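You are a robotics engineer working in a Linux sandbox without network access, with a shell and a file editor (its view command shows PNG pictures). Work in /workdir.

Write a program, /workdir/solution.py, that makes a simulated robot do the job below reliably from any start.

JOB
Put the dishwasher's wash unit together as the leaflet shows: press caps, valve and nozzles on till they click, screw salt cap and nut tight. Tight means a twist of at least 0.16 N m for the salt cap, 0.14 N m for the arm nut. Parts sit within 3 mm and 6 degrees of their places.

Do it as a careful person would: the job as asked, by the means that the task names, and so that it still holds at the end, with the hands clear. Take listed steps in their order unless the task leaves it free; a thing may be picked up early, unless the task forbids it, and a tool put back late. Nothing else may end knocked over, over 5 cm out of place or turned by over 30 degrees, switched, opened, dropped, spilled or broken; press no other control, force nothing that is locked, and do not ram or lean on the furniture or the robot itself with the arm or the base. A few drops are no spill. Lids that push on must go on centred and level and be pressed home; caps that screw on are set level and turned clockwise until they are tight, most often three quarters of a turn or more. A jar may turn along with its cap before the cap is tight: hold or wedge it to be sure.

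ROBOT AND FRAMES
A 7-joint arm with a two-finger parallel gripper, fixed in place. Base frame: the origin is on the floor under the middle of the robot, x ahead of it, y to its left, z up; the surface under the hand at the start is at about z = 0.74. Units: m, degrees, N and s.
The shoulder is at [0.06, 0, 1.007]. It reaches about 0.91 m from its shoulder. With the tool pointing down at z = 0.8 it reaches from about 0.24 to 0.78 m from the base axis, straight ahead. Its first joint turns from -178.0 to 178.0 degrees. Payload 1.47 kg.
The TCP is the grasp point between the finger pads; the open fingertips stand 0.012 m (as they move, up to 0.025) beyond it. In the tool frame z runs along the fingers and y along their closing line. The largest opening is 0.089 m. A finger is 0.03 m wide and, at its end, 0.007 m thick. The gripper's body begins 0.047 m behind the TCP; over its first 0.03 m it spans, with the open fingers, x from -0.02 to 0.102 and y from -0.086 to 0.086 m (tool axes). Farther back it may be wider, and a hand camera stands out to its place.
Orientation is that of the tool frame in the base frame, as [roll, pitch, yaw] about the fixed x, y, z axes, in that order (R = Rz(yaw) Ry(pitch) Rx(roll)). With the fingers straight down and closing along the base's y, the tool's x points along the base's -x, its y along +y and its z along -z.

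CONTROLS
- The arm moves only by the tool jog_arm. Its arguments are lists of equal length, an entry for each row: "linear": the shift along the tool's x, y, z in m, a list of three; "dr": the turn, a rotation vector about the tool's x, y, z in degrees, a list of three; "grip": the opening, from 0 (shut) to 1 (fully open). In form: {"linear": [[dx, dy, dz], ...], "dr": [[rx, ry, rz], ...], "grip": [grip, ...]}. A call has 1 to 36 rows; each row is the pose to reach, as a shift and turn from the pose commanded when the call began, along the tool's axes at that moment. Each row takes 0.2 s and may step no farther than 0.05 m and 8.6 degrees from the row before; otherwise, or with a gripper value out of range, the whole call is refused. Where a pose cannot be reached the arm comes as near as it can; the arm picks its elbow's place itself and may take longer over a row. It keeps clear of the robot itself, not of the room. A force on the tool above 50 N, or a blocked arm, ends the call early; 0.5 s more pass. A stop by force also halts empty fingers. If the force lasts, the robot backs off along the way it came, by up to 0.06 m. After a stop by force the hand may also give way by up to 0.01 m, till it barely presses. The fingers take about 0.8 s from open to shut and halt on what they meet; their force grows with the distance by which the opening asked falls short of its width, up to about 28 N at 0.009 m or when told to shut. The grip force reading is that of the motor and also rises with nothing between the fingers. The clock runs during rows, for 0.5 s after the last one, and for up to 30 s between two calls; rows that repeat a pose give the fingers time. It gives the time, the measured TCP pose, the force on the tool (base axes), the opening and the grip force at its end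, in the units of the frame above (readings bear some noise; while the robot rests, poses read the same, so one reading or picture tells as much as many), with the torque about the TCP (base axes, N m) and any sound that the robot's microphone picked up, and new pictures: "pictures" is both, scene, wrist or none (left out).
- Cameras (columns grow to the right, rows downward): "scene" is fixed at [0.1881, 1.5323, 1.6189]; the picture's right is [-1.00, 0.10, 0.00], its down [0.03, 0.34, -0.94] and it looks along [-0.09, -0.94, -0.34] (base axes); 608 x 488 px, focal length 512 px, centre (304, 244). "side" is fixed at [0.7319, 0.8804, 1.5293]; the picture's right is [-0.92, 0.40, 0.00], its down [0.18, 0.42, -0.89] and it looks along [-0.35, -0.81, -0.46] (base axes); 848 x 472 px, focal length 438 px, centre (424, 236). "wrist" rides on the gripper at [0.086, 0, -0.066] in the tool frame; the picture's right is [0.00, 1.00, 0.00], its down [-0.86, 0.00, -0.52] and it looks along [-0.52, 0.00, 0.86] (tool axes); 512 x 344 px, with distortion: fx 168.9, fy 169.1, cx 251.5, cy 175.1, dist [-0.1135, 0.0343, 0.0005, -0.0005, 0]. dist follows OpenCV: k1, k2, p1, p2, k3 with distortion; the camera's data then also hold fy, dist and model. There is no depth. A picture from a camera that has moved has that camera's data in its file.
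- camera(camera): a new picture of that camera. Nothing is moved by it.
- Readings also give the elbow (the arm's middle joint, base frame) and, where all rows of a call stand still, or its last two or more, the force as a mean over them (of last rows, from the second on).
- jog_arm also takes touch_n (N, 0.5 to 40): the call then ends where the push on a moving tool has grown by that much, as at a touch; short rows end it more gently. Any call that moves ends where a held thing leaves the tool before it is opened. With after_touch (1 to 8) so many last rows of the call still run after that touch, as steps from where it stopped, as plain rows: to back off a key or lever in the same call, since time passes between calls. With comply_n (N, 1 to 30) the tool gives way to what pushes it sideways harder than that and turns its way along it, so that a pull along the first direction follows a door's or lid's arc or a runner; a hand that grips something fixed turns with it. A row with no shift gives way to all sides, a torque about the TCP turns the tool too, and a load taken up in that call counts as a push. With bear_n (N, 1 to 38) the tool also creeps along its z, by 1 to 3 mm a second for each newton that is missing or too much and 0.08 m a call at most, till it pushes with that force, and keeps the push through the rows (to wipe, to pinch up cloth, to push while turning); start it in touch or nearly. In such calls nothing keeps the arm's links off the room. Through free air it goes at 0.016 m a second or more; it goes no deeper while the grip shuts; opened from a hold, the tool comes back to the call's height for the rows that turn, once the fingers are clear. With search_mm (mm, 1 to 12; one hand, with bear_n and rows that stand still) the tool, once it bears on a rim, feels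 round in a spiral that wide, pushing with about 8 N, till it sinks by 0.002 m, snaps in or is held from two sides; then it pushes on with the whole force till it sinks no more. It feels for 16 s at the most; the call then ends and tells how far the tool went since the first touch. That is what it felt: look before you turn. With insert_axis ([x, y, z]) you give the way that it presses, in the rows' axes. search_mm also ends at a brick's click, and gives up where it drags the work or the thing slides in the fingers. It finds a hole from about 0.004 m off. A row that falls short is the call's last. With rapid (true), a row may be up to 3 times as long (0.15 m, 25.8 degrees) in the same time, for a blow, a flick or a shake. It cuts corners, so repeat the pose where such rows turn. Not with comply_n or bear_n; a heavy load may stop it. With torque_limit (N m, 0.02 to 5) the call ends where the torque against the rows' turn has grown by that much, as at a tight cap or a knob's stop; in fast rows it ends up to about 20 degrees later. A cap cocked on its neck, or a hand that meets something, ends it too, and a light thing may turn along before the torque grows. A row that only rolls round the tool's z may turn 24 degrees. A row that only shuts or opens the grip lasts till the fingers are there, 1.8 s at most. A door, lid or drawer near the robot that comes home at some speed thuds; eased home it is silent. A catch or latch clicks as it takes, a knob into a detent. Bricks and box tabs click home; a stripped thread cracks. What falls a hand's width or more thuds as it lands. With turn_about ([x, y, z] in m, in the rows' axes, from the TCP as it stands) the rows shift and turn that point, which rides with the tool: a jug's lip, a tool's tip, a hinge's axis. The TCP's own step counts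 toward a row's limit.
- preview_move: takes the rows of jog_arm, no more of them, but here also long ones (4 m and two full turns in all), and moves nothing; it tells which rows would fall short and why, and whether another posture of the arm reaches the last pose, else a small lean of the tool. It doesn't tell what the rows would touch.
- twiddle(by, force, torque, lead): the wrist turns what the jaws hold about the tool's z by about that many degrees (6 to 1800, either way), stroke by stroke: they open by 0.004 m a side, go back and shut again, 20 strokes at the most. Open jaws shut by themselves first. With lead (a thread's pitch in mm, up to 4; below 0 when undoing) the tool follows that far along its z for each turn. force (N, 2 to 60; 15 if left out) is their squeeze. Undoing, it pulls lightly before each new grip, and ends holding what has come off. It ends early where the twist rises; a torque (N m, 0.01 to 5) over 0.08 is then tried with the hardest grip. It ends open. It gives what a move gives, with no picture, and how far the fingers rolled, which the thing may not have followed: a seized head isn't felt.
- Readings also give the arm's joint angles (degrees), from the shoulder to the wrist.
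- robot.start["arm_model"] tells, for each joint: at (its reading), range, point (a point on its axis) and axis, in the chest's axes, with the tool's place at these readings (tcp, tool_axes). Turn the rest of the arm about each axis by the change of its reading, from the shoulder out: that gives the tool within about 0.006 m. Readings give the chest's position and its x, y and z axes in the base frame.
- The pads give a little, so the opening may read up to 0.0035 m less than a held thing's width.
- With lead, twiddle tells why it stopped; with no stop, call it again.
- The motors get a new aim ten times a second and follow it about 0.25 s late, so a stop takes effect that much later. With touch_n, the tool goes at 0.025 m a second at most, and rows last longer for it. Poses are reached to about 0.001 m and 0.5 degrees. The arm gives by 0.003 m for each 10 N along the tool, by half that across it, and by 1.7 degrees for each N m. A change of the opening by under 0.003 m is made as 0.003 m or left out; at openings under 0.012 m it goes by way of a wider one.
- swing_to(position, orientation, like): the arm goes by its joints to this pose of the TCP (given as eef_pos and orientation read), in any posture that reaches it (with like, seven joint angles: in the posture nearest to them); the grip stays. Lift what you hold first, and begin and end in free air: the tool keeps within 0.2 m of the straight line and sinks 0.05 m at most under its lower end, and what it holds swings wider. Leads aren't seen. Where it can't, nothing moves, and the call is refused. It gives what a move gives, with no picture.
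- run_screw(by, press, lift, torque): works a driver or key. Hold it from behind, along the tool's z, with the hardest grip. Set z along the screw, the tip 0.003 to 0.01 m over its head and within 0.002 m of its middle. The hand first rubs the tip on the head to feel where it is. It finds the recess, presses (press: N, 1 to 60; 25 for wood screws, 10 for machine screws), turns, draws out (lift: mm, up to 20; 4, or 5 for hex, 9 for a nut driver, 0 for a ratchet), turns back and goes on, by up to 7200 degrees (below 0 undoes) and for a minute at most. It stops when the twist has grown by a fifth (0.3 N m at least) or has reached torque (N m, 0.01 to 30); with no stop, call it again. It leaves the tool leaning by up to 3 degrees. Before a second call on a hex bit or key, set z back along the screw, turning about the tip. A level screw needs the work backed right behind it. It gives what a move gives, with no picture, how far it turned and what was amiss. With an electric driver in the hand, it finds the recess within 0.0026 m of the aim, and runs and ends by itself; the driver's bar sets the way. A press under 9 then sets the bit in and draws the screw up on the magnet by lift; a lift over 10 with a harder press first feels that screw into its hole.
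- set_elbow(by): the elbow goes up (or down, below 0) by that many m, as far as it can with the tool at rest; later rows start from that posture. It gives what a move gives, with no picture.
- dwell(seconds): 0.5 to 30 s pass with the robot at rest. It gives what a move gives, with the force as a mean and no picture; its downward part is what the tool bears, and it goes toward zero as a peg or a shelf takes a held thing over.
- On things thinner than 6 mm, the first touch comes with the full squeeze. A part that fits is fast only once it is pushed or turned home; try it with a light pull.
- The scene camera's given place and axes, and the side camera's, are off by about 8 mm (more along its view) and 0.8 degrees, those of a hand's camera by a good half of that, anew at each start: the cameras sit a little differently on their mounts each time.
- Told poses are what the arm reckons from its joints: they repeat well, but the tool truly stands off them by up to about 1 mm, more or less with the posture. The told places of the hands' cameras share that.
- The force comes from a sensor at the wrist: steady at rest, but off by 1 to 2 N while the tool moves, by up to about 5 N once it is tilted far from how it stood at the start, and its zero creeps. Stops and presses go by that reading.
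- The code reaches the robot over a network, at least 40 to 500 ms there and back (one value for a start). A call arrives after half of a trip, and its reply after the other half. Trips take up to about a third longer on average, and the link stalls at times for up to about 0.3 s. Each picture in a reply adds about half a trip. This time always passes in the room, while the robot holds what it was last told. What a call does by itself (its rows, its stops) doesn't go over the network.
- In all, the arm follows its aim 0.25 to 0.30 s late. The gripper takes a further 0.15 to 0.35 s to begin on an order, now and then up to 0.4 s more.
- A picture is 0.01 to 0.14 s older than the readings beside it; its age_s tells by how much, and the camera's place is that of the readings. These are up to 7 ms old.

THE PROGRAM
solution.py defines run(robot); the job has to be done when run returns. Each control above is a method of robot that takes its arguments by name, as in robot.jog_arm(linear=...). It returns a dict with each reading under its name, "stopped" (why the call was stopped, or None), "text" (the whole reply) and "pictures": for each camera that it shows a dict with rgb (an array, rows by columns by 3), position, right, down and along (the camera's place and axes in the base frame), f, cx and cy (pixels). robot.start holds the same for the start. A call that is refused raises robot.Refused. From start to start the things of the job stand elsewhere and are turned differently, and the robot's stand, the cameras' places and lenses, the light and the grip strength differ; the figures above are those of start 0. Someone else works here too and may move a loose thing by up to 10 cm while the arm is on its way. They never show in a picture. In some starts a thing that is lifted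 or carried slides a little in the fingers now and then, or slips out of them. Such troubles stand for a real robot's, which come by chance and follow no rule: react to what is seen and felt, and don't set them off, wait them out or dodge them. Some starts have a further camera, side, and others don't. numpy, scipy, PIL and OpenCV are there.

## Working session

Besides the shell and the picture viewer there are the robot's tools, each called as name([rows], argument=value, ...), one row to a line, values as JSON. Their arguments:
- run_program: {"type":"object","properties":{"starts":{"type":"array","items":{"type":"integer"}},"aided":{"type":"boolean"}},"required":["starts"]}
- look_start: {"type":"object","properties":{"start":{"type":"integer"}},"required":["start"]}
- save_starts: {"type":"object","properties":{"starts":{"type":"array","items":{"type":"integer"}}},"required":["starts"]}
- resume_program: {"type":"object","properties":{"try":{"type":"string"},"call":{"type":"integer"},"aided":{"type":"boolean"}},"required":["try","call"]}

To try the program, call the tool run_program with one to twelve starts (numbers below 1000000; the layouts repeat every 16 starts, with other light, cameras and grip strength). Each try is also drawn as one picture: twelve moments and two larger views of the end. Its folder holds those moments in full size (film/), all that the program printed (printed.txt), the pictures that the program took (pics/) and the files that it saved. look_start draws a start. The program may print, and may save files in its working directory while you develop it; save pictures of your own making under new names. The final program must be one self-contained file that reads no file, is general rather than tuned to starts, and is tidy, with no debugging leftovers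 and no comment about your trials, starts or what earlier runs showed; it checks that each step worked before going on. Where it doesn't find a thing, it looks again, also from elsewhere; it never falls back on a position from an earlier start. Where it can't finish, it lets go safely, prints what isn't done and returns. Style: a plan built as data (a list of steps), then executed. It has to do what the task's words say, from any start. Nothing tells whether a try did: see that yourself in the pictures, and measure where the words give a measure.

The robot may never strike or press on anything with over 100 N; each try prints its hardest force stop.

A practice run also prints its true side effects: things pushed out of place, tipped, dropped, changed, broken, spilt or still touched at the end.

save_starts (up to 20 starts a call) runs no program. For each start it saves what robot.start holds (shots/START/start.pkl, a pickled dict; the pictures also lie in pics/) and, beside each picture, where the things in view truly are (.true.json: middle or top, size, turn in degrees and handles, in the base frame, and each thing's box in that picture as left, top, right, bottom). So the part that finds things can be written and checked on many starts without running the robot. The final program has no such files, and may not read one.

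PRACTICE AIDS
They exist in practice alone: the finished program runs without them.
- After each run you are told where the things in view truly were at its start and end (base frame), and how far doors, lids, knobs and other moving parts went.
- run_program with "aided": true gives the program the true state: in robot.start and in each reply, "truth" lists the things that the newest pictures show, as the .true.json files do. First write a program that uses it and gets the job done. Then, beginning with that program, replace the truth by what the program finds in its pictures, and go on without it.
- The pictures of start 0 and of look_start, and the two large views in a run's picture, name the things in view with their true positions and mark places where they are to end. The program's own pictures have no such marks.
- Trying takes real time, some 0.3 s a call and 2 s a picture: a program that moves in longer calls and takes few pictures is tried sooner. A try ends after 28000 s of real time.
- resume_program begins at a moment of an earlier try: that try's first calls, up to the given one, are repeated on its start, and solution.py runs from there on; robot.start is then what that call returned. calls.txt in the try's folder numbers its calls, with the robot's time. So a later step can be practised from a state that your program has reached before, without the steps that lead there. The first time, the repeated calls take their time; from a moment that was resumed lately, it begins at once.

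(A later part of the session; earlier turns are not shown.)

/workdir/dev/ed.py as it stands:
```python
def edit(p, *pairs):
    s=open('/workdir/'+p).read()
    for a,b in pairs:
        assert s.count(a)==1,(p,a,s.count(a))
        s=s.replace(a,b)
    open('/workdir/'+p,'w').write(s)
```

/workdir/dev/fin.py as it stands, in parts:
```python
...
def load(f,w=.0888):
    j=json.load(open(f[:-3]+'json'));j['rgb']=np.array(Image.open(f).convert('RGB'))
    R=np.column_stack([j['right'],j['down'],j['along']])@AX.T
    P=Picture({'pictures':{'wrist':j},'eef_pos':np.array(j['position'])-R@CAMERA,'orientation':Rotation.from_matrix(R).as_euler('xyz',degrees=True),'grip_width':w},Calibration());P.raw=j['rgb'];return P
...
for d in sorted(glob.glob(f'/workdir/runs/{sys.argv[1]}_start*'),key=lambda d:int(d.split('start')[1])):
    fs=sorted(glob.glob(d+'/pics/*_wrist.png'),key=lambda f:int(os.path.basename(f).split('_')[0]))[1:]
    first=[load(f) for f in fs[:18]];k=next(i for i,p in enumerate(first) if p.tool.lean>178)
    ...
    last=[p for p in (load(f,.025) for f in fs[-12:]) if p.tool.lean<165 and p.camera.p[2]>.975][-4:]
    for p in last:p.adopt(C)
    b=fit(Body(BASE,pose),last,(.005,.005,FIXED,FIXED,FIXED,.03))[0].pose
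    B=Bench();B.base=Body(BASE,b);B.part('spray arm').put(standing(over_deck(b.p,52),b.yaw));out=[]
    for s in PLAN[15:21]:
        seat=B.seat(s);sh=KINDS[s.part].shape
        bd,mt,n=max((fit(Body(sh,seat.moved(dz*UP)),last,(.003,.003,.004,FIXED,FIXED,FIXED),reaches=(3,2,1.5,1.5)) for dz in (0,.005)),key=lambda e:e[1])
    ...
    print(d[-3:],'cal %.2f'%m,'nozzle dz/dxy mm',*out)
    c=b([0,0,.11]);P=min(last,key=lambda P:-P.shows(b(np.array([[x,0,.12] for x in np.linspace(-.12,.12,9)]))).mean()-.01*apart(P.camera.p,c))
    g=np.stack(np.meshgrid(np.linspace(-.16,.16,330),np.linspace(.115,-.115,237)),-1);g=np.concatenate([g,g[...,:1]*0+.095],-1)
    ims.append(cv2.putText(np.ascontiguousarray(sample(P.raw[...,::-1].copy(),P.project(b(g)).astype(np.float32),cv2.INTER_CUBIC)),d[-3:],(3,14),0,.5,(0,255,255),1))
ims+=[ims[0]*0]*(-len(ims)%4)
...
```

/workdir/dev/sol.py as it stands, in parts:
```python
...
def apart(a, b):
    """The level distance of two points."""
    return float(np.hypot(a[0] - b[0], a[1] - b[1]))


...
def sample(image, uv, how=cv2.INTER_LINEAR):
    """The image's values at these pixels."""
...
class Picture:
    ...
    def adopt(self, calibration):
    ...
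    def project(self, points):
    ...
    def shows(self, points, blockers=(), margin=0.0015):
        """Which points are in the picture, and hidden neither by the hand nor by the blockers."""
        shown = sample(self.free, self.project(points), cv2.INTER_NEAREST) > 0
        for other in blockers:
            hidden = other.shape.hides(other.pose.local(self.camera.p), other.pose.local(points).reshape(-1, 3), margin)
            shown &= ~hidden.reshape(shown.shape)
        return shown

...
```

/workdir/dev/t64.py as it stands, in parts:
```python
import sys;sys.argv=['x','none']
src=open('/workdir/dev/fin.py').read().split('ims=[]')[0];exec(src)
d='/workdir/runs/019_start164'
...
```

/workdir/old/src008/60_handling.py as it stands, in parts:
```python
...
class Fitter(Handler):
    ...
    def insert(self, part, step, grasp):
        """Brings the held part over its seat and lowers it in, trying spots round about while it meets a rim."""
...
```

View /workdir/pics/a.png

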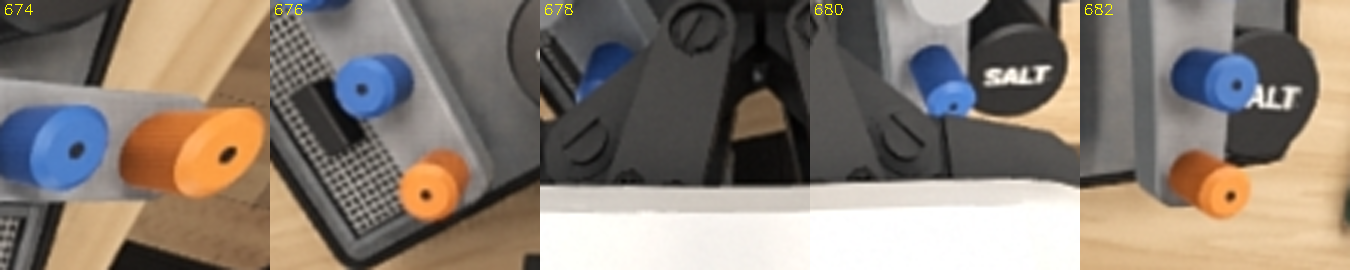

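```bash
cd /workdir && python3 - <<'EOF'
import sys
sys.path.insert(0,'dev')
from ed import edit
edit('dev/fin.py',
("    for p in last:p.adopt(C)\n","""    for p in last:
        p.adopt(C);free=p.free
        for w in (0,.044): p.opening=w;p.adopt(C);free=free&p.free
        p.free=cv2.erode(free,np.ones((7,7)))
"""),
("P=min(last,key=lambda P:-P.shows(b(np.array([[x,0,.12] for x in np.linspace(-.12,.12,9)]))).mean()-.01*apart(P.camera.p,c))","pass"),
("sample(P.raw[...,::-1].copy(),P.project(b(g)).astype(np.float32),cv2.INTER_CUBIC)","mosaic(last,b(g))"),
("ims=[]\nfor d","""def mosaic(ps,g):
    w=np.array([P.shows(g)/((g-P.camera.p)**2).sum(-1) for P in ps]);k=w.argmax(0)
    return sum((k==i)[...,None]*sample(P.raw[...,::-1].copy(),P.project(g).astype(np.float32),cv2.INTER_CUBIC) for i,P in enumerate(ps)).astype(np.uint8)
ims=[]
for d"""),
("g[...,:1]*0+.095","g[...,:1]*0+.118"))
EOF
python3 dev/fin.py 019
```

```text
160 cal 0.97 nozzle dz/dxy mm +2.2/0.6 +1.9/1.6 +2.2/0.6 +1.9/1.5 +1.6/0.7!colour +2.1/1.1
161 cal 0.98 nozzle dz/dxy mm +1.8/0.7 +2.1/1.5 +2.1/0.6 +1.6/1.7 +2.2/0.4 +1.3/1.7
162 cal 0.98 nozzle dz/dxy mm +2.7/0.4 +2.4/1.3 +2.6/0.4 +2.8/1.0 +2.5/0.9 +1.9/1.4
163 cal 0.98 nozzle dz/dxy mm +2.4/0.9 +2.5/1.4 +2.3/0.9 +2.0/1.2!colour +2.4/0.8 +2.1/1.1
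164 cal 0.99 nozzle dz/dxy mm +2.2/0.5 +3.1/1.4 +2.5/0.8 +2.4/1.9 +2.3/1.3 +2.1/2.1
165 cal 0.99 nozzle dz/dxy mm +2.3/1.3 +1.9/1.0 +2.6/1.3 +1.9/1.1 +2.4/1.4 +1.9/1.2
166 cal 0.94 nozzle dz/dxy mm +2.7/0.8 +2.1/1.3 +2.5/1.3 +2.1/1.6 +2.5/1.3 +2.8/1.5
167 cal 0.96 nozzle dz/dxy mm +2.2/0.2 +2.8/1.6 +2.3/0.5 +2.7/1.5 +2.8/0.9 +2.8/1.5
168 cal 0.99 nozzle dz/dxy mm +2.7/0.3 +2.4/1.5 +2.6/0.5 +2.2/1.6 +2.6/0.7 +2.2/1.5
169 cal 0.97 nozzle dz/dxy mm +2.4/0.9 +2.5/1.1 +2.5/0.9 +2.5/1.2 +2.4/0.9 +2.4/1.2
170 cal 0.98 nozzle dz/dxy mm +3.4/0.3 +2.4/1.5 +3.0/0.5 +2.3/1.7 +2.8/0.4 +2.4/1.5
171 cal 0.99 nozzle dz/dxy mm +2.2/0.4 +2.2/1.7 +2.1/0.6 +2.2/1.7 +2.0/0.7 +2.3/1.5
```

run_program(starts=[172,173,174,175,176,177,178,179,180,181,182,183])

```text
start 172: the program ran to its end; ended at 1121 s after 571 calls; force stops 0; side effects: none; picture: runs/020_start172/film.png
truly, at the start (base frame, m): wash unit base middle [0.453, 0.303, 0.8], turned -116.0 degrees; fine filter middle [0.059, 0.48, 0.76], turned -37.0 degrees; coarse filter middle [0.126, 0.429, 0.767], turned -37.0 degrees; sump sieve middle [0.2, 0.624, 0.755], turned -37.0 degrees; drain rotor middle [0.113, 0.559, 0.756], turned -37.0 degrees; float middle [0.232, 0.455, 0.754], turned -37.0 degrees; salt strainer middle [0.707, 0.161, 0.757], turned -159.0 degrees; feed tower middle [0.743, 0.073, 0.765], turned -160.0 degrees; bearing ring middle [0.702, 0.025, 0.749], turned -46.0 degrees; bare spray arm middle [0.58, 0.116, 0.755], turned 44.0 degrees; drain cover middle [0.176, 0.51, 0.759], turned -37.0 degrees; check valve middle [0.188, 0.394, 0.757], turned -37.0 degrees; float cap middle [0.277, 0.527, 0.751], turned -37.0 degrees; salt cap middle [0.838, 0.165, 0.755],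 turned 167.0 degrees; arm nut middle [0.628, 0.082, 0.753], turned 116.0 degrees; nozzle middle [0.613, 0.038, 0.753], turned -46.0 degrees
truly, at the end (base frame, m): wash unit base middle [0.453, 0.303, 0.8], turned -116.0 degrees; fine filter middle [0.438, 0.408, 0.796], turned -80.0 degrees; coarse filter middle [0.437, 0.408, 0.806], turned -72.0 degrees; sump sieve middle [0.365, 0.266, 0.791], turned 64.0 degrees; drain rotor middle [0.531, 0.369, 0.792], turned -84.0 degrees; float middle [0.484, 0.255, 0.79], turned -106.0 degrees; salt strainer middle [0.449, 0.199, 0.793], turned -146.0 degrees; feed tower middle [0.444, 0.308, 0.801], turned -128.0 degrees; bearing ring middle [0.444, 0.308, 0.827], turned -9.0 degrees; bare spray arm middle [0.444, 0.308, 0.843], turned 64.0 degrees; drain cover middle [0.532, 0.369, 0.796], turned -77.0 degrees; check valve middle [0.512, 0.31, 0.793], turned -74.0 degrees; float cap middle [0.484, 0.254, 0.814], turned -74.0 degrees; salt cap middle [0.448, 0.198, 0.797], turned 163.0 degrees; arm nut middle [0.444, 0.307, 0.858], turned -58.0 degrees; nozzle middle [0.491, 0.405, 0.857], turned -154.0 degrees
The wash unit is put together.

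start 173: the program ran to its end; ended at 1339 s after 584 calls; force stops 0; side effects: none; picture: runs/020_start173/film.png
truly, at the start (base frame, m): wash unit base middle [0.463, 0.426, 0.8], turned -50.0 degrees; fine filter middle [0.081, 0.608, 0.76], turned -39.0 degrees; coarse filter middle [0.147, 0.554, 0.767], turned -39.0 degrees; sump sieve middle [0.227, 0.747, 0.755], turned -39.0 degrees; drain rotor middle [0.137, 0.685, 0.756], turned -39.0 degrees; float middle [0.253, 0.577, 0.754], turned -39.0 degrees; salt strainer middle [0.637, 0.332, 0.753], turned 113.0 degrees; feed tower middle [0.754, 0.236, 0.765], turned -71.0 degrees; bare spray arm middle [0.622, 0.219, 0.755], turned 45.0 degrees; drain cover middle [0.199, 0.634, 0.759], turned -39.0 degrees; check valve middle [0.207, 0.518, 0.757], turned -39.0 degrees; float cap middle [0.301, 0.648, 0.751], turned -39.0 degrees; salt cap middle [0.824, 0.327, 0.755], turned -78.0 degrees; arm nut middle [0.707, 0.085, 0.753], turned -45.0 degrees; nozzle middle [0.578, 0.272, 0.749], turned -136.0 degrees; nozzle middle [0.645, 0.086, 0.753], turned -45.0 degrees
truly, at the end (base frame, m): wash unit base middle [0.463, 0.426, 0.8], turned -50.0 degrees; fine filter middle [0.361, 0.455, 0.797], turned -64.0 degrees; coarse filter middle [0.361, 0.455, 0.807], turned -64.0 degrees; sump sieve middle [0.461, 0.331, 0.791], turned 130.0 degrees; drain rotor middle [0.435, 0.525, 0.792], turned -69.0 degrees; float middle [0.521, 0.435, 0.79], turned -67.0 degrees; salt strainer middle [0.557, 0.379, 0.793], turned 121.0 degrees; feed tower middle [0.455, 0.42, 0.801], turned -43.0 degrees; bare spray arm middle [0.456, 0.42, 0.843], turned 129.0 degrees; drain cover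 middle [0.436, 0.525, 0.796], turned -63.0 degrees; check valve middle [0.481, 0.482, 0.793], turned -64.0 degrees; float cap middle [0.521, 0.435, 0.814], turned -65.0 degrees; salt cap middle [0.557, 0.379, 0.797], turned -88.0 degrees; arm nut middle [0.455, 0.419, 0.858], turned 152.0 degrees; nozzle middle [0.387, 0.503, 0.857], turned -105.0 degrees; nozzle middle [0.504, 0.361, 0.857], turned 42.0 degrees
The wash unit is put together.

start 174: the program ran to its end; ended at 1230 s after 630 calls; force stops 0; side effects: none; picture: runs/020_start174/film.png
truly, at the start (base frame, m): wash unit base middle [0.378, 0.313, 0.8], turned -44.0 degrees; fine filter middle [0.082, 0.539, 0.76], turned -26.0 degrees; coarse filter middle [0.158, 0.503, 0.767], turned -26.0 degrees; sump sieve middle [0.191, 0.709, 0.755], turned -26.0 degrees; drain rotor middle [0.119, 0.627, 0.756], turned -26.0 degrees; float middle [0.257, 0.55, 0.754], turned -26.0 degrees; salt strainer middle [0.704, 0.22, 0.757], turned 45.0 degrees; feed tower middle [0.672, 0.139, 0.765], turned 28.0 degrees; bearing ring middle [0.711, 0.096, 0.749], turned -45.0 degrees; bare spray arm middle [0.587, 0.184, 0.755], turned 45.0 degrees; drain cover middle [0.191, 0.592, 0.759], turned -26.0 degrees; check valve middle [0.226, 0.481, 0.757], turned -26.0 degrees; float cap middle [0.286, 0.63, 0.751], turned -26.0 degrees; salt cap middle [0.835, 0.24, 0.755], turned -122.0 degrees; arm nut middle [0.672, 0.05, 0.753], turned -45.0 degrees; nozzle middle [0.564, 0.245, 0.749], turned -148.0 degrees
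truly, at the end (base frame, m): wash unit base middle [0.377, 0.313, 0.8], turned -44.0 degrees; fine filter middle [0.273, 0.33, 0.796], turned -41.0 degrees; coarse filter middle [0.273, 0.331, 0.806], turned -48.0 degrees; sump sieve middle [0.386, 0.219, 0.791], turned 136.0 degrees; drain rotor middle [0.339, 0.408, 0.792], turned -54.0 degrees; float middle [0.433, 0.328, 0.79], turned -67.0 degrees; salt strainer middle [0.475, 0.277, 0.793], turned 60.0 degrees; feed tower middle [0.37, 0.306, 0.801], turned 61.0 degrees; bearing ring middle [0.37, 0.306, 0.827], turned -9.0 degrees; bare spray arm middle [0.37, 0.306, 0.843], turned -44.0 degrees; drain cover middle [0.339, 0.409, 0.796], turned -47.0 degrees; check valve middle [0.389, 0.371, 0.793], turned -49.0 degrees; float cap middle [0.434, 0.328, 0.814], turned -55.0 degrees; salt cap middle [0.476, 0.277, 0.797], turned -111.0 degrees; arm nut middle [0.371, 0.306, 0.858], turned 153.0 degrees; nozzle middle [0.448, 0.231, 0.857], turned 34.0 degrees
The wash unit is put together.

start 175: the program ran to its end; ended at 1265 s after 593 calls; force stops 0; side effects: none; picture: runs/020_start175/film.png
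truly, at the start (base frame, m): wash unit base middle [0.402, 0.34, 0.8], turned -159.0 degrees; fine filter middle [0.043, 0.514, 0.76], turned -33.0 degrees; coarse filter middle [0.114, 0.468, 0.767], turned -33.0 degrees; sump sieve middle [0.173, 0.668, 0.755], turned -33.0 degrees; drain rotor middle [0.091, 0.596, 0.756], turned -33.0 degrees; float middle [0.217, 0.502, 0.754], turned -33.0 degrees; salt strainer middle [0.783, 0.174, 0.753], turned 36.0 degrees; feed tower middle [0.654, 0.18, 0.765], turned 48.0 degrees; bearing ring middle [0.675, 0.06, 0.749], turned -45.0 degrees; bare spray arm middle [0.552, 0.149, 0.755], turned 45.0 degrees; drain cover middle [0.158, 0.553, 0.759], turned -33.0 degrees; check valve middle [0.178, 0.438, 0.757], turned -33.0 degrees; float cap middle [0.257, 0.577, 0.751], turned -33.0 degrees; salt cap middle [0.711, 0.109, 0.759], turned -21.0 degrees; arm nut middle [0.636, 0.014, 0.753], turned -45.0 degrees; nozzle middle [0.61, 0.051, 0.753], turned -59.0 degrees
truly, at the end (base frame, m): wash unit base middle [0.402, 0.34, 0.8], turned -159.0 degrees; fine filter middle [0.462, 0.427, 0.797], turned -78.0 degrees; coarse filter middle [0.462, 0.427, 0.807], turned -69.0 degrees; sump sieve middle [0.313, 0.372, 0.791], turned 21.0 degrees; drain rotor middle [0.504, 0.334, 0.792], turned -83.0 degrees; float middle [0.393, 0.282, 0.79], turned -140.0 degrees; salt strainer middle [0.328, 0.265, 0.793], turned 53.0 degrees; feed tower middle [0.398, 0.349, 0.801], turned 86.0 degrees; bearing ring middle [0.398, 0.349, 0.827], turned -4.0 degrees; bare spray arm middle [0.398, 0.349, 0.843], turned 21.0 degrees; drain cover middle [0.505, 0.334, 0.796], turned -76.0 degrees; check valve middle [0.45,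 0.305, 0.793], turned -100.0 degrees; float cap middle [0.392, 0.282, 0.814], turned -64.0 degrees; salt cap middle [0.328, 0.266, 0.797], turned -6.0 degrees; arm nut middle [0.398, 0.349, 0.858], turned 157.0 degrees; nozzle middle [0.499, 0.388, 0.857], turned 125.0 degrees
Could not press the blue nozzle: a blue nozzle is stuck fast on its tray's rim.
Not done: press the blue nozzle.

start 176: the program ran to its end; ended at 1304 s after 651 calls; force stops 0; side effects: none; picture: runs/020_start176/film.png
truly, at the start (base frame, m): wash unit base middle [0.498, -0.148, 0.8], turned 92.0 degrees; fine filter middle [0.33, 0.218, 0.76], turned -82.0 degrees; coarse filter middle [0.341, 0.133, 0.767], turned -82.0 degrees; sump sieve middle [0.531, 0.22, 0.755], turned -82.0 degrees; drain rotor middle [0.423, 0.236, 0.756], turned -82.0 degrees; float middle [0.435, 0.078, 0.754], turned -82.0 degrees; salt strainer middle [0.662, -0.522, 0.753], turned 114.0 degrees; feed tower middle [0.511, -0.464, 0.765], turned 85.0 degrees; bearing ring middle [0.47, -0.535, 0.749], turned -90.0 degrees; bare spray arm middle [0.445, -0.385, 0.755], turned 0.0 degrees; drain cover middle [0.434, 0.156, 0.759], turned -82.0 degrees; check valve middle [0.361, 0.065, 0.757], turned -82.0 degrees; float cap middle [0.518, 0.097, 0.751], turned -82.0 degrees; salt cap middle [0.545, -0.54, 0.759], turned -90.0 degrees; arm nut middle [0.41, -0.54, 0.753], turned -90.0 degrees; nozzle middle [0.399, -0.476, 0.753], turned 31.0 degrees
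truly, at the end (base frame, m): wash unit base middle [0.498, -0.148, 0.8], turned 92.0 degrees; fine filter middle [0.56, -0.233, 0.796], turned -146.0 degrees; coarse filter middle [0.561, -0.233, 0.806], turned -132.0 degrees; sump sieve middle [0.557, -0.074, 0.791], turned -88.0 degrees; drain rotor middle [0.458, -0.243, 0.792], turned -145.0 degrees; float middle [0.446, -0.12, 0.79], turned 9.0 degrees; salt strainer middle [0.452, -0.054, 0.793], turned 140.0 degrees; feed tower middle [0.508, -0.148, 0.801], turned 114.0 degrees; bare spray arm middle [0.508, -0.148, 0.843], turned -88.0 degrees; drain cover middle [0.459, -0.243, 0.796], turned -136.0 degrees; check valve middle [0.449, -0.181, 0.793], turned 165.0 degrees; float cap middle [0.447, -0.119, 0.814], turned -111.0 degrees; salt cap middle [0.452, -0.053, 0.797], turned -73.0 degrees; arm nut middle [0.508, -0.147, 0.858], turned 108.0 degrees; nozzle middle [0.511, -0.255, 0.857], turned 168.0 degrees; nozzle middle [0.509, -0.192, 0.857], turned 69.0 degrees
The wash unit is put together.

start 177: the program ran to its end; ended at 1378 s after 633 calls; force stops 0; side effects: none; picture: runs/020_start177/film.png
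truly, at the start (base frame, m): wash unit base middle [0.366, 0.468, 0.8], turned -128.0 degrees; fine filter middle [-0.018, 0.661, 0.76], turned -39.0 degrees; coarse filter middle [0.048, 0.607, 0.767], turned -39.0 degrees; sump sieve middle [0.128, 0.8, 0.755], turned -39.0 degrees; drain rotor middle [0.038, 0.737, 0.756], turned -39.0 degrees; float middle [0.155, 0.63, 0.754], turned -39.0 degrees; salt strainer middle [0.749, 0.317, 0.753], turned 162.0 degrees; feed tower middle [0.556, 0.413, 0.761], turned 27.0 degrees; bearing ring middle [0.64, 0.166, 0.749], turned -45.0 degrees; bare spray arm middle [0.516, 0.255, 0.755], turned 45.0 degrees; drain cover middle [0.1, 0.687, 0.759], turned -39.0 degrees; check valve middle [0.109, 0.57, 0.757], turned -39.0 degrees; float cap middle [0.202, 0.701, 0.751], turned -39.0 degrees; salt cap middle [0.685, 0.24, 0.759], turned 66.0 degrees; arm nut middle [0.601, 0.12, 0.753], turned -45.0 degrees; nozzle middle [0.585, 0.17, 0.753], turned -152.0 degrees
truly, at the end (base frame, m): wash unit base middle [0.366, 0.468, 0.8], turned -128.0 degrees; fine filter middle [0.372, 0.575, 0.796], turned -75.0 degrees; coarse filter middle [0.373, 0.574, 0.806], turned -69.0 degrees; sump sieve middle [0.273, 0.45, 0.791], turned -128.0 degrees; drain rotor middle [0.457, 0.516, 0.792], turned -79.0 degrees; float middle [0.387, 0.414, 0.79], turned -121.0 degrees; salt strainer middle [0.34, 0.368, 0.793], turned -170.0 degrees; feed tower middle [0.358, 0.475, 0.801], turned 45.0 degrees; bare spray arm middle [0.359, 0.475, 0.843], turned 51.0 degrees; drain cover middle [0.457, 0.516, 0.796], turned -71.0 degrees; check valve middle [0.425, 0.463, 0.793], turned -73.0 degrees; float cap middle [0.387, 0.414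, 0.814], turned 39.0 degrees; salt cap middle [0.34, 0.367, 0.797], turned 73.0 degrees; arm nut middle [0.358, 0.475, 0.858], turned 155.0 degrees; nozzle middle [0.426, 0.559, 0.857], turned 40.0 degrees; nozzle middle [0.386, 0.509, 0.857], turned 105.0 degrees
The wash unit is put together.

start 178: the program ran to its end; ended at 1199 s after 617 calls; force stops 0; side effects: none; picture: runs/020_start178/film.png
truly, at the start (base frame, m): wash unit base middle [0.446, 0.346, 0.8], turned -121.0 degrees; fine filter middle [0.123, 0.557, 0.76], turned -32.0 degrees; coarse filter middle [0.195, 0.512, 0.767], turned -32.0 degrees; sump sieve middle [0.251, 0.713, 0.755], turned -32.0 degrees; drain rotor middle [0.17, 0.64, 0.756], turned -32.0 degrees; float middle [0.298, 0.547, 0.754], turned -32.0 degrees; salt strainer middle [0.738, 0.229, 0.757], turned -86.0 degrees; feed tower middle [0.693, 0.191, 0.765], turned -45.0 degrees; bearing ring middle [0.728, 0.144, 0.749], turned -131.0 degrees; bare spray arm middle [0.622, 0.219, 0.755], turned 45.0 degrees; drain cover middle [0.237, 0.597, 0.759], turned -32.0 degrees; check valve middle [0.259, 0.482, 0.757], turned -32.0 degrees; float cap middle [0.336, 0.623, 0.751], turned -32.0 degrees; salt cap middle [0.803, 0.18, 0.759], turned -45.0 degrees; arm nut middle [0.707, 0.085, 0.753], turned -45.0 degrees; nozzle middle [0.658, 0.142, 0.753], turned -45.0 degrees
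truly, at the end (base frame, m): wash unit base middle [0.446, 0.346, 0.8], turned -121.0 degrees; fine filter middle [0.441, 0.453, 0.796], turned -71.0 degrees; coarse filter middle [0.44, 0.453, 0.806], turned -58.0 degrees; sump sieve middle [0.356, 0.318, 0.791], turned 59.0 degrees; drain rotor middle [0.53, 0.404, 0.792], turned -71.0 degrees; float middle [0.473, 0.295, 0.79], turned -109.0 degrees; salt strainer middle [0.431, 0.242, 0.793], turned 63.0 degrees; feed tower middle [0.438, 0.352, 0.801], turned -24.0 degrees; bare spray arm middle [0.437, 0.352, 0.843], turned 59.0 degrees; drain cover middle [0.531, 0.405, 0.796], turned -65.0 degrees; check valve middle [0.505, 0.348, 0.793], turned -63.0 degrees; float cap middle [0.473, 0.295, 0.814], turned -64.0 degrees; salt cap middle [0.432, 0.243, 0.797], turned -59.0 degrees; arm nut middle [0.437, 0.352, 0.858], turned 154.0 degrees; nozzle middle [0.493, 0.444, 0.857], turned -162.0 degrees; nozzle middle [0.415, 0.314, 0.857], turned 0.0 degrees
The wash unit is put together.

start 179: the program ran to its end; ended at 1298 s after 698 calls; force stops 0; side effects: none; picture: runs/020_start179/film.png
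truly, at the start (base frame, m): wash unit base middle [0.395, 0.393, 0.8], turned 116.0 degrees; fine filter middle [0.078, 0.622, 0.76], turned -45.0 degrees; coarse filter middle [0.138, 0.562, 0.767], turned -45.0 degrees; sump sieve middle [0.237, 0.746, 0.755], turned -45.0 degrees; drain rotor middle [0.141, 0.693, 0.756], turned -45.0 degrees; float middle [0.246, 0.574, 0.754], turned -45.0 degrees; salt strainer middle [0.786, 0.352, 0.753], turned 111.0 degrees; feed tower middle [0.658, 0.226, 0.765], turned -45.0 degrees; bearing ring middle [0.711, 0.166, 0.749], turned -45.0 degrees; bare spray arm middle [0.587, 0.255, 0.755], turned 45.0 degrees; drain cover middle [0.198, 0.636, 0.759], turned -45.0 degrees; check valve middle [0.194, 0.52, 0.757], turned -45.0 degrees; float cap middle [0.3, 0.64, 0.751], turned -45.0 degrees; salt cap middle [0.767, 0.216, 0.759], turned -45.0 degrees; arm nut middle [0.672, 0.12, 0.753], turned -45.0 degrees; nozzle middle [0.555, 0.117, 0.753], turned -45.0 degrees
truly, at the end (base frame, m): wash unit base middle [0.395, 0.393, 0.8], turned 116.0 degrees; fine filter middle [0.487, 0.341, 0.796], turned -103.0 degrees; coarse filter middle [0.488, 0.341, 0.806], turned -89.0 degrees; sump sieve middle [0.42, 0.485, 0.791], turned -63.0 degrees; drain rotor middle [0.4, 0.291, 0.792], turned -107.0 degrees; float middle [0.338, 0.398, 0.79], turned 13.0 degrees; salt strainer middle [0.315, 0.461, 0.793], turned -174.0 degrees; feed tower middle [0.404, 0.398, 0.801], turned -19.0 degrees; bearing ring middle [0.404, 0.397, 0.827], turned -11.0 degrees; bare spray arm middle [0.404, 0.397, 0.843], turned 117.0 degrees; drain cover middle [0.399, 0.29, 0.796], turned -113.0 degrees; check valve middle [0.365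, 0.343, 0.793], turned 167.0 degrees; float cap middle [0.337, 0.398, 0.814], turned -59.0 degrees; salt cap middle [0.315, 0.461, 0.797], turned -18.0 degrees; arm nut middle [0.404, 0.398, 0.858], turned 155.0 degrees; nozzle middle [0.453, 0.301, 0.857], turned -142.0 degrees
The wash unit is put together.

start 180: the program ran to its end; ended at 1109 s after 588 calls; force stops 0; side effects: none; picture: runs/020_start180/film.png
truly, at the start (base frame, m): wash unit base middle [0.43, 0.289, 0.8], turned -123.0 degrees; fine filter middle [0.094, 0.478, 0.76], turned -28.0 degrees; coarse filter middle [0.17, 0.438, 0.767], turned -28.0 degrees; sump sieve middle [0.21, 0.643, 0.755], turned -28.0 degrees; drain rotor middle [0.134, 0.564, 0.756], turned -28.0 degrees; float middle [0.269, 0.481, 0.754], turned -28.0 degrees; salt strainer middle [0.782, 0.215, 0.753], turned 61.0 degrees; feed tower middle [0.724, 0.119, 0.765], turned 41.0 degrees; bearing ring middle [0.612, -0.029, 0.749], turned -144.0 degrees; bare spray arm middle [0.587, 0.113, 0.755], turned 45.0 degrees; drain cover middle [0.205, 0.527, 0.759], turned -28.0 degrees; salt cap middle [0.767, 0.074, 0.759], turned -45.0 degrees; arm nut middle [0.672, -0.021, 0.753], turned -45.0 degrees; nozzle middle [0.578, 0.01, 0.753], turned 56.0 degrees; nozzle middle [0.66, 0.031, 0.753], turned -53.0 degrees; nozzle middle [0.494, 0.118, 0.749], turned 176.0 degrees
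truly, at the end (base frame, m): wash unit base middle [0.429, 0.289, 0.8], turned -123.0 degrees; fine filter middle [0.426, 0.396, 0.796], turned -67.0 degrees; coarse filter middle [0.427, 0.395, 0.806], turned -57.0 degrees; sump sieve middle [0.339, 0.263, 0.791], turned 57.0 degrees; drain rotor middle [0.516, 0.345, 0.792], turned -73.0 degrees; float middle [0.454, 0.237, 0.79], turned -93.0 degrees; salt strainer middle [0.412, 0.187, 0.793], turned 73.0 degrees; feed tower middle [0.421, 0.295, 0.801], turned 70.0 degrees; bearing ring middle [0.42, 0.295, 0.827], turned -118.0 degrees; bare spray arm middle [0.421, 0.295, 0.843], turned -123.0 degrees; drain cover middle [0.516, 0.345, 0.796], turned -65.0 degrees; check valve middle [0.488, 0.289, 0.793], turned -61.0 degrees; float cap middle [0.455, 0.237, 0.814], turned -63.0 degrees; salt cap middle [0.412, 0.186, 0.797], turned -43.0 degrees; arm nut middle [0.421, 0.295, 0.858], turned 152.0 degrees; nozzle middle [0.48, 0.386, 0.857], turned -54.0 degrees
The wash unit is put together.

start 181: the program ran to its end; ended at 1068 s after 552 calls; force stops 0; side effects: none; picture: runs/020_start181/film.png
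truly, at the start (base frame, m): wash unit base middle [0.419, 0.288, 0.8], turned 139.0 degrees; fine filter middle [0.081, 0.487, 0.76], turned -41.0 degrees; coarse filter middle [0.145, 0.431, 0.767], turned -41.0 degrees; sump sieve middle [0.231, 0.621, 0.755], turned -41.0 degrees; drain rotor middle [0.14, 0.562, 0.756], turned -41.0 degrees; float middle [0.252, 0.45, 0.754], turned -41.0 degrees; salt strainer middle [0.789, 0.22, 0.753], turned -31.0 degrees; feed tower middle [0.648, 0.259, 0.761], turned 27.0 degrees; bearing ring middle [0.54, 0.154, 0.745], turned 41.0 degrees; bare spray arm middle [0.587, 0.113, 0.755], turned 45.0 degrees; drain cover middle [0.2, 0.509, 0.759], turned -41.0 degrees; check valve middle [0.205, 0.392, 0.757], turned -41.0 degrees; float cap middle [0.302, 0.52, 0.751], turned -41.0 degrees; salt cap middle [0.712, 0.12, 0.759], turned -155.0 degrees; arm nut middle [0.655, -0.017, 0.753], turned 160.0 degrees; nozzle middle [0.641, 0.035, 0.753], turned -23.0 degrees
truly, at the end (base frame, m): wash unit base middle [0.419, 0.288, 0.8], turned 139.0 degrees; fine filter middle [0.524, 0.275, 0.797], turned -94.0 degrees; coarse filter middle [0.524, 0.276, 0.807], turned -89.0 degrees; sump sieve middle [0.406, 0.382, 0.791], turned -41.0 degrees; drain rotor middle [0.462, 0.194, 0.792], turned -107.0 degrees; float middle [0.364, 0.27, 0.79], turned 39.0 degrees; salt strainer middle [0.319, 0.319, 0.793], turned 3.0 degrees; feed tower middle [0.425, 0.295, 0.801], turned 43.0 degrees; bare spray arm middle [0.426, 0.295, 0.843], turned -41.0 degrees; drain cover middle [0.463, 0.195, 0.796], turned -90.0 degrees; check valve middle [0.411, 0.229, 0.793], turned -152.0 degrees; float cap middle [0.364, 0.27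, 0.814], turned -65.0 degrees; salt cap middle [0.319, 0.319, 0.797], turned -135.0 degrees; arm nut middle [0.426, 0.295, 0.858], turned -3.0 degrees; nozzle middle [0.508, 0.225, 0.857], turned 121.0 degrees; nozzle middle [0.369, 0.345, 0.857], turned -90.0 degrees
The wash unit is put together.

start 182: the program ran to its end; ended at 1350 s after 615 calls; force stops 0; side effects: none; picture: runs/020_start182/film.png
truly, at the start (base frame, m): wash unit base middle [0.433, 0.425, 0.8], turned -159.0 degrees; fine filter middle [0.088, 0.617, 0.76], turned -38.0 degrees; coarse filter middle [0.156, 0.566, 0.767], turned -38.0 degrees; sump sieve middle [0.23, 0.761, 0.755], turned -38.0 degrees; drain rotor middle [0.143, 0.696, 0.756], turned -38.0 degrees; float middle [0.262, 0.591, 0.754], turned -38.0 degrees; salt strainer middle [0.714, 0.283, 0.757], turned -112.0 degrees; feed tower middle [0.658, 0.226, 0.765], turned -45.0 degrees; bearing ring middle [0.711, 0.166, 0.749], turned -45.0 degrees; bare spray arm middle [0.587, 0.255, 0.755], turned 45.0 degrees; drain cover middle [0.206, 0.647, 0.759], turned -38.0 degrees; check valve middle [0.217, 0.531, 0.757], turned -38.0 degrees; salt cap middle [0.817, 0.332, 0.755], turned -101.0 degrees; arm nut middle [0.672, 0.12, 0.753], turned -45.0 degrees; nozzle middle [0.613, 0.206, 0.753], turned 60.0 degrees; nozzle middle [0.576, 0.159, 0.753], turned -45.0 degrees
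truly, at the end (base frame, m): wash unit base middle [0.433, 0.425, 0.8], turned -159.0 degrees; fine filter middle [0.493, 0.513, 0.796], turned -75.0 degrees; coarse filter middle [0.493, 0.513, 0.806], turned -68.0 degrees; sump sieve middle [0.344, 0.457, 0.791], turned 21.0 degrees; drain rotor middle [0.536, 0.42, 0.792], turned -79.0 degrees; float middle [0.423, 0.368, 0.79], turned -153.0 degrees; salt strainer middle [0.359, 0.351, 0.793], turned -86.0 degrees; feed tower middle [0.429, 0.435, 0.801], turned -16.0 degrees; bare spray arm middle [0.43, 0.434, 0.843], turned 22.0 degrees; drain cover middle [0.536, 0.42, 0.796], turned -74.0 degrees; check valve middle [0.481, 0.39, 0.793], turned -98.0 degrees; float cap middle [0.423, 0.368, 0.814], turned -62.0 degrees; salt cap middle [0.359, 0.351, 0.797], turned -78.0 degrees; arm nut middle [0.429, 0.435, 0.858], turned 150.0 degrees; nozzle middle [0.389, 0.418, 0.857], turned -41.0 degrees; nozzle middle [0.471, 0.451, 0.857], turned -54.0 degrees
The wash unit is put together.

start 183: the program ran to its end; ended at 1339 s after 728 calls; force stops 0; side effects: none; picture: runs/020_start183/film.png
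truly, at the start (base frame, m): wash unit base middle [0.481, 0.409, 0.8], turned -108.0 degrees; fine filter middle [0.117, 0.578, 0.76], turned -41.0 degrees; coarse filter middle [0.181, 0.522, 0.767], turned -41.0 degrees; sump sieve middle [0.267, 0.712, 0.755], turned -41.0 degrees; drain rotor middle [0.175, 0.653, 0.756], turned -41.0 degrees; float middle [0.288, 0.542, 0.754], turned -41.0 degrees; salt strainer middle [0.852, 0.295, 0.753], turned 78.0 degrees; feed tower middle [0.754, 0.243, 0.765], turned 136.0 degrees; bearing ring middle [0.717, 0.142, 0.749], turned -44.0 degrees; bare spray arm middle [0.622, 0.219, 0.755], turned 45.0 degrees; drain cover middle [0.236, 0.6, 0.759], turned -41.0 degrees; check valve middle [0.24, 0.484, 0.757], turned -41.0 degrees; float cap middle [0.338, 0.611, 0.751], turned -41.0 degrees; salt cap middle [0.803, 0.18, 0.759], turned -45.0 degrees; arm nut middle [0.707, 0.085, 0.753], turned -45.0 degrees; nozzle middle [0.658, 0.142, 0.753], turned -45.0 degrees
truly, at the end (base frame, m): wash unit base middle [0.481, 0.409, 0.8], turned -108.0 degrees; fine filter middle [0.45, 0.511, 0.797], turned -72.0 degrees; coarse filter middle [0.45, 0.511, 0.807], turned -66.0 degrees; sump sieve middle [0.4, 0.359, 0.791], turned 73.0 degrees; drain rotor middle [0.549, 0.486, 0.792], turned -76.0 degrees; float middle [0.519, 0.366, 0.79], turned -97.0 degrees; salt strainer middle [0.491, 0.305, 0.793], turned 92.0 degrees; feed tower middle [0.471, 0.413, 0.801], turned 162.0 degrees; bearing ring middle [0.471, 0.412, 0.827], turned -14.0 degrees; bare spray arm middle [0.471, 0.412, 0.843], turned 72.0 degrees; drain cover middle [0.55, 0.486, 0.796], turned -70.0 degrees; check valve middle [0.538, 0.424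, 0.793], turned -65.0 degrees; float cap middle [0.519, 0.365, 0.814], turned -68.0 degrees; salt cap middle [0.491, 0.305, 0.797], turned -30.0 degrees; arm nut middle [0.471, 0.412, 0.858], turned 156.0 degrees; nozzle middle [0.505, 0.515, 0.857], turned -158.0 degrees
The wash unit is put together.
```

```bash
cd /workdir; cmp solution.py old/final019.py && cmp solution.py runs/020_start183/solution.py && echo "solution.py = the build that was run"; python3 dev/fin.py 020; for d in runs/019_* runs/020_*; do echo -n "${d##*start}: swings at"; grep swing_to $d/calls.txt | awk '{printf " %d", $2}'; echo; done
```

```text
solution.py = the build that was run
172 cal 0.97 nozzle dz/dxy mm +2.2/0.7 +2.3/1.4 +2.2/0.6 +2.1/1.6 +1.9/0.5 +2.0/1.5
173 cal 0.95 nozzle dz/dxy mm +2.0/0.9 +2.1/1.1 +2.0/0.9 +2.3/1.0 +1.9/0.9 +2.1/1.0
174 cal 0.99 nozzle dz/dxy mm +3.1/1.2 +2.9/1.6 +3.4/1.3 +2.9/1.6 +2.9/1.3 +2.5/0.8
175 cal 0.97 nozzle dz/dxy mm +2.5/0.6 +2.5/1.3 +2.6/0.7 +0.4/0.6!colour +3.0/1.1 +3.3/0.5
176 cal 0.99 nozzle dz/dxy mm +2.4/1.0 +2.4/1.3 +2.6/0.9 +2.3/1.4 +2.4/1.1 +2.4/1.5
177 cal 0.98 nozzle dz/dxy mm +2.4/0.8 +2.7/1.5 +2.1/1.1 +2.3/1.8 +2.0/1.3 +2.1/1.9
178 cal 0.98 nozzle dz/dxy mm +2.6/0.8 +2.7/1.2 +2.6/0.9 +2.9/1.1 +2.9/1.3 +2.2/1.2
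179 cal 0.95 nozzle dz/dxy mm +2.6/0.4 +2.6/1.6 +2.4/0.4 +2.5/1.5 +3.1/0.1 +2.1/1.6
180 cal 0.98 nozzle dz/dxy mm +2.2/0.4 +2.8/1.3 +2.4/0.4 +2.3/1.6 +2.0/0.5 +2.1/1.6
181 cal 0.96 nozzle dz/dxy mm +2.4/1.0 +2.2/1.3 +2.4/0.8 +2.6/1.1 +4.2/0.8!colour +3.6/1.0
182 cal 0.99 nozzle dz/dxy mm +2.9/0.7 +2.5/1.2 +2.5/0.6 +1.8/1.3 +2.5/0.8 +2.8/1.3
183 cal 0.98 nozzle dz/dxy mm +2.7/0.7 +2.8/1.2 +2.7/0.7 +2.5/1.4 +2.6/0.8 +3.2/1.1
160: swings at 4 1137
161: swings at 4 1266
162: swings at 3 1128
163: swings at 4 1293
164: swings at 4 125 657 1197
165: swings at 5 217 288 606 1375
166: swings at 4 138 1280
167: swings at 5 1282
168: swings at 4 339 1151
169: swings at 4 1222 1444
170: swings at 4 131 1067 1157
171: swings at 4 137 566 1299
172: swings at 5 125 532 1120
173: swings at 4 1338
174: swings at 4 513 596 1229
175: swings at 4 130 582 1115 1265
176: swings at 3 132 1303
177: swings at 5 130 1378
178: swings at 4 919 1198
179: swings at 4 173 284 333 1298
180: swings at 5 511 1108
181: swings at 5 194 1067
182: swings at 4 132 1155 1350
183: swings at 4 168 243 294 796 1339
```

View /workdir/pics/a.png

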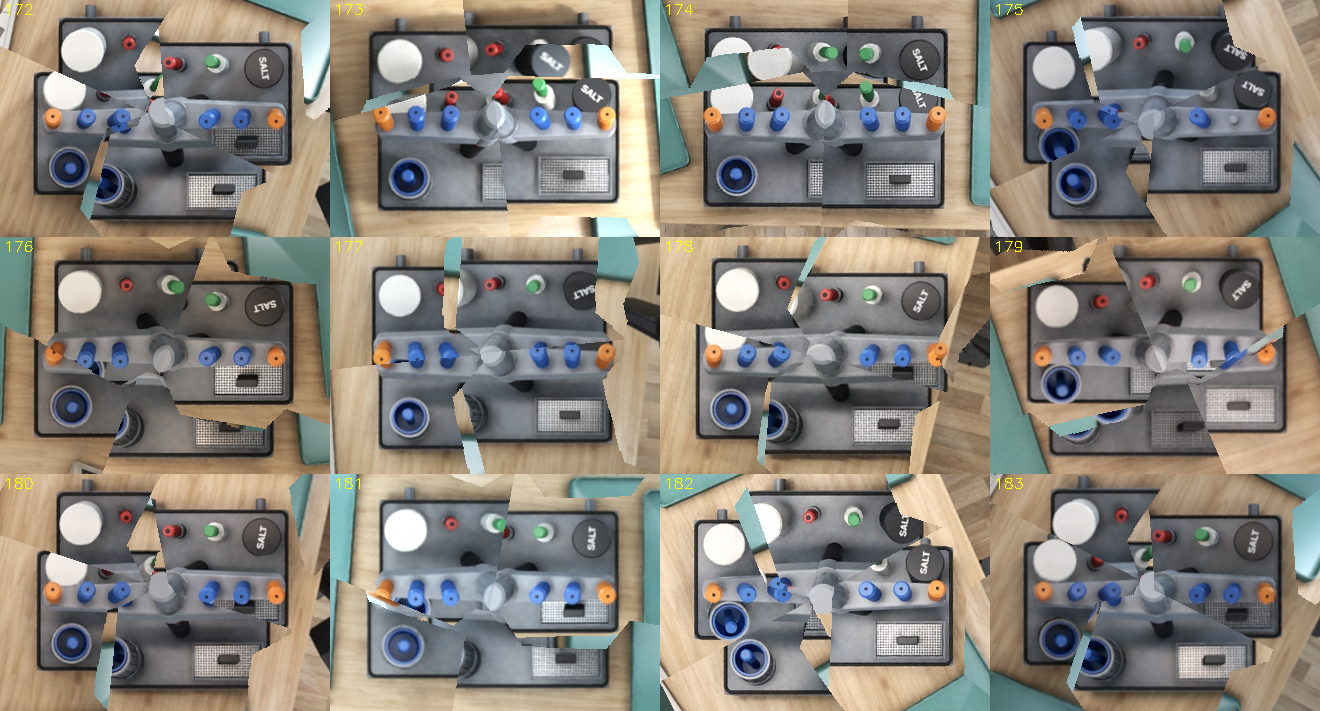

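```bash
cd /workdir && cat > dev/t65.py <<'EOF'
import sys;sys.argv=['x','none']
exec(open('/workdir/dev/fin.py').read().split('def mosaic')[0])
rows=[]
for d in sorted(glob.glob('/workdir/runs/019_start*')+glob.glob('/workdir/runs/020_start*'),key=lambda d:int(d.split('start')[1])):
    calls=[l.split() for l in open(d+'/calls.txt') if l[0].isdigit()]
    fs=sorted(glob.glob(d+'/pics/*_wrist.png'),key=lambda f:int(os.path.basename(f).split('_')[0]))[1:]
    cams=[i for i,c in enumerate(calls) if c[3]=='camera'];assert len(cams)==len(fs),(d,len(cams),len(fs))
    for i in [i for i,c in enumerate(calls) if c[3]=='swing_to'][1:-1]:
        k=sum(j<i for j in cams);nxt=[load(f) for f in fs[k:k+4]]
        if all(p.camera.p[2]>.975 and p.tool.lean<165 for p in nxt):
            print(d[-3:],calls[i][1],'recovery; calls before:',''.join(c[3][0] for c in calls[i-22:i]))
            ims=[]
            for f in fs[k-4:k]:
                im=np.array(Image.open(f).convert('RGB'))[120:290,176:326,::-1]
                ims.append(cv2.putText(cv2.resize(im,(110,125),interpolation=cv2.INTER_AREA),d[-3:]+' '+calls[i][1][:-2],(2,11),0,.38,(0,255,255),1))
            rows.append(np.pad(np.hstack(ims),((2,2),(4,4),(0,0))))
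rows+=[rows[0]*0]*(-len(rows)%3)
cv2.imwrite('/workdir/pics/a.png',np.vstack([np.hstack(rows[i:i+3]) for i in range(0,len(rows),3)]))
EOF
python3 dev/t65.py
```

```text
164 657.6 recovery; calls before: jjjjjjcjcjjcjjcjcjjjjj
165 288.3 recovery; calls before: jcjjjjcjcjjcjjcjcjjjjj
165 606.9 recovery; calls before: jjjjjjjjjcjcjjcjjcjjjj
168 339.2 recovery; calls before: jjcjcjjcjjcjcjjcjjjjjj
169 1222.1 recovery; calls before: jjjjjjcjcjjcjjcjcjjjjj
170 1067.5 recovery; calls before: jjjjjjcjcjjcjjcjcjjjjj
171 566.5 recovery; calls before: jjcjjjjjcjjcjjcjcjjjjj
174 513.4 recovery; calls before: jjcjjcjjjjjcjjcjjcjjjj
174 596.4 recovery; calls before: jcjjjjcjcjjcjjcjcjjjjj
178 919.8 recovery; calls before: jjjjjjcjcjjcjjcjcjjjjj
179 173.0 recovery; calls before: jjcjjjjjcjjcjjcjcjjjjj
179 284.4 recovery; calls before: jjjjjjcjcjjcjjcjcjjjjj
179 333.7 recovery; calls before: cjcjcjcjcjjcjjcjcjjjjj
182 1155.7 recovery; calls before: jjjjjjcjcjjcjjcjcjjjjj
183 168.1 recovery; calls before: jjcjjjjjcjjcjjcjcjjjjj
183 243.6 recovery; calls before: jcjjjjcjcjjcjjcjcjjjjj
183 294.2 recovery; calls before: cjcjcjcjcjjcjjcjcjjjjj
183 796.0 recovery; calls before: jcjjcjcjjjjcjcjjcjjjjj
```

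View /workdir/pics/a.png

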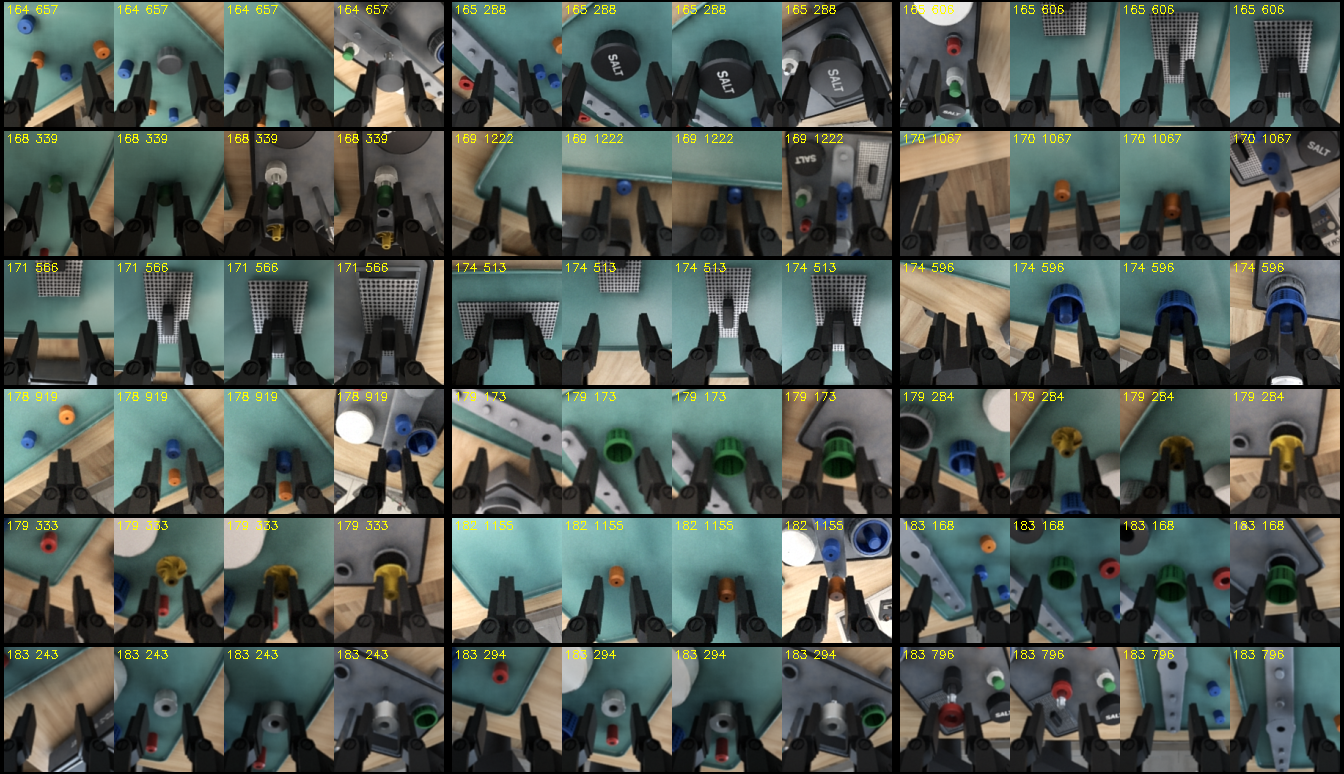

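```bash
cd /workdir && cat > dev/t66.py <<'EOF'
import sys;sys.argv=['x','none']
exec(open('/workdir/dev/fin.py').read().split('def mosaic')[0])
rows=[]
for run,t in (('019_start165','606.9'),('020_start174','513.4'),('020_start183','796.0')):
    d='/workdir/runs/'+run;calls=[l.split() for l in open(d+'/calls.txt') if l[0].isdigit()]
    fs=sorted(glob.glob(d+'/pics/*_wrist.png'),key=lambda f:int(os.path.basename(f).split('_')[0]))[1:]
    i=next(i for i,c in enumerate(calls) if c[1]==t and c[3]=='swing_to');k=sum(c[3]=='camera' for c in calls[:i])
    n=next(j for j in range(k,len(fs)) if load(fs[j]).camera.p[2]<.93)
    print(run,'times',[c[1] for c in calls[i-6:i+1]],'wide views',n-k,'tool before',load(fs[k-1]).tool.p*1e3,'after',load(fs[n+2]).tool.p*1e3)
    rows.append(np.hstack([cv2.putText(cv2.resize(np.array(Image.open(fs[j]).convert('RGB'))[:290,:,::-1],(256,145),interpolation=cv2.INTER_AREA),f'{run[-3:]} {j-k:+d}',(2,12),0,.4,(0,255,255),1) for j in (k-2,k-1,n,n+1)]))
cv2.imwrite('/workdir/pics/a.png',np.vstack(rows))
EOF
python3 dev/t66.py
```

```text
019_start165 times ['596.8', '597.0', '599.1', '600.7', '602.4', '604.6', '606.9'] wide views 8 tool before [231.4 622.1 776. ] after [227.4 618.6 775.2]
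020_start174 times ['504.4', '504.6', '506.4', '507.5', '509.1', '511.3', '513.4'] wide views 8 tool before [185.8 666.  775.7] after [186.6 666.7 776.3]
020_start183 times ['785.0', '786.7', '788.6', '789.9', '791.4', '794.0', '796.0'] wide views 8 tool before [625.5 217.3 790.1] after [603.8 195.6 772. ]
```

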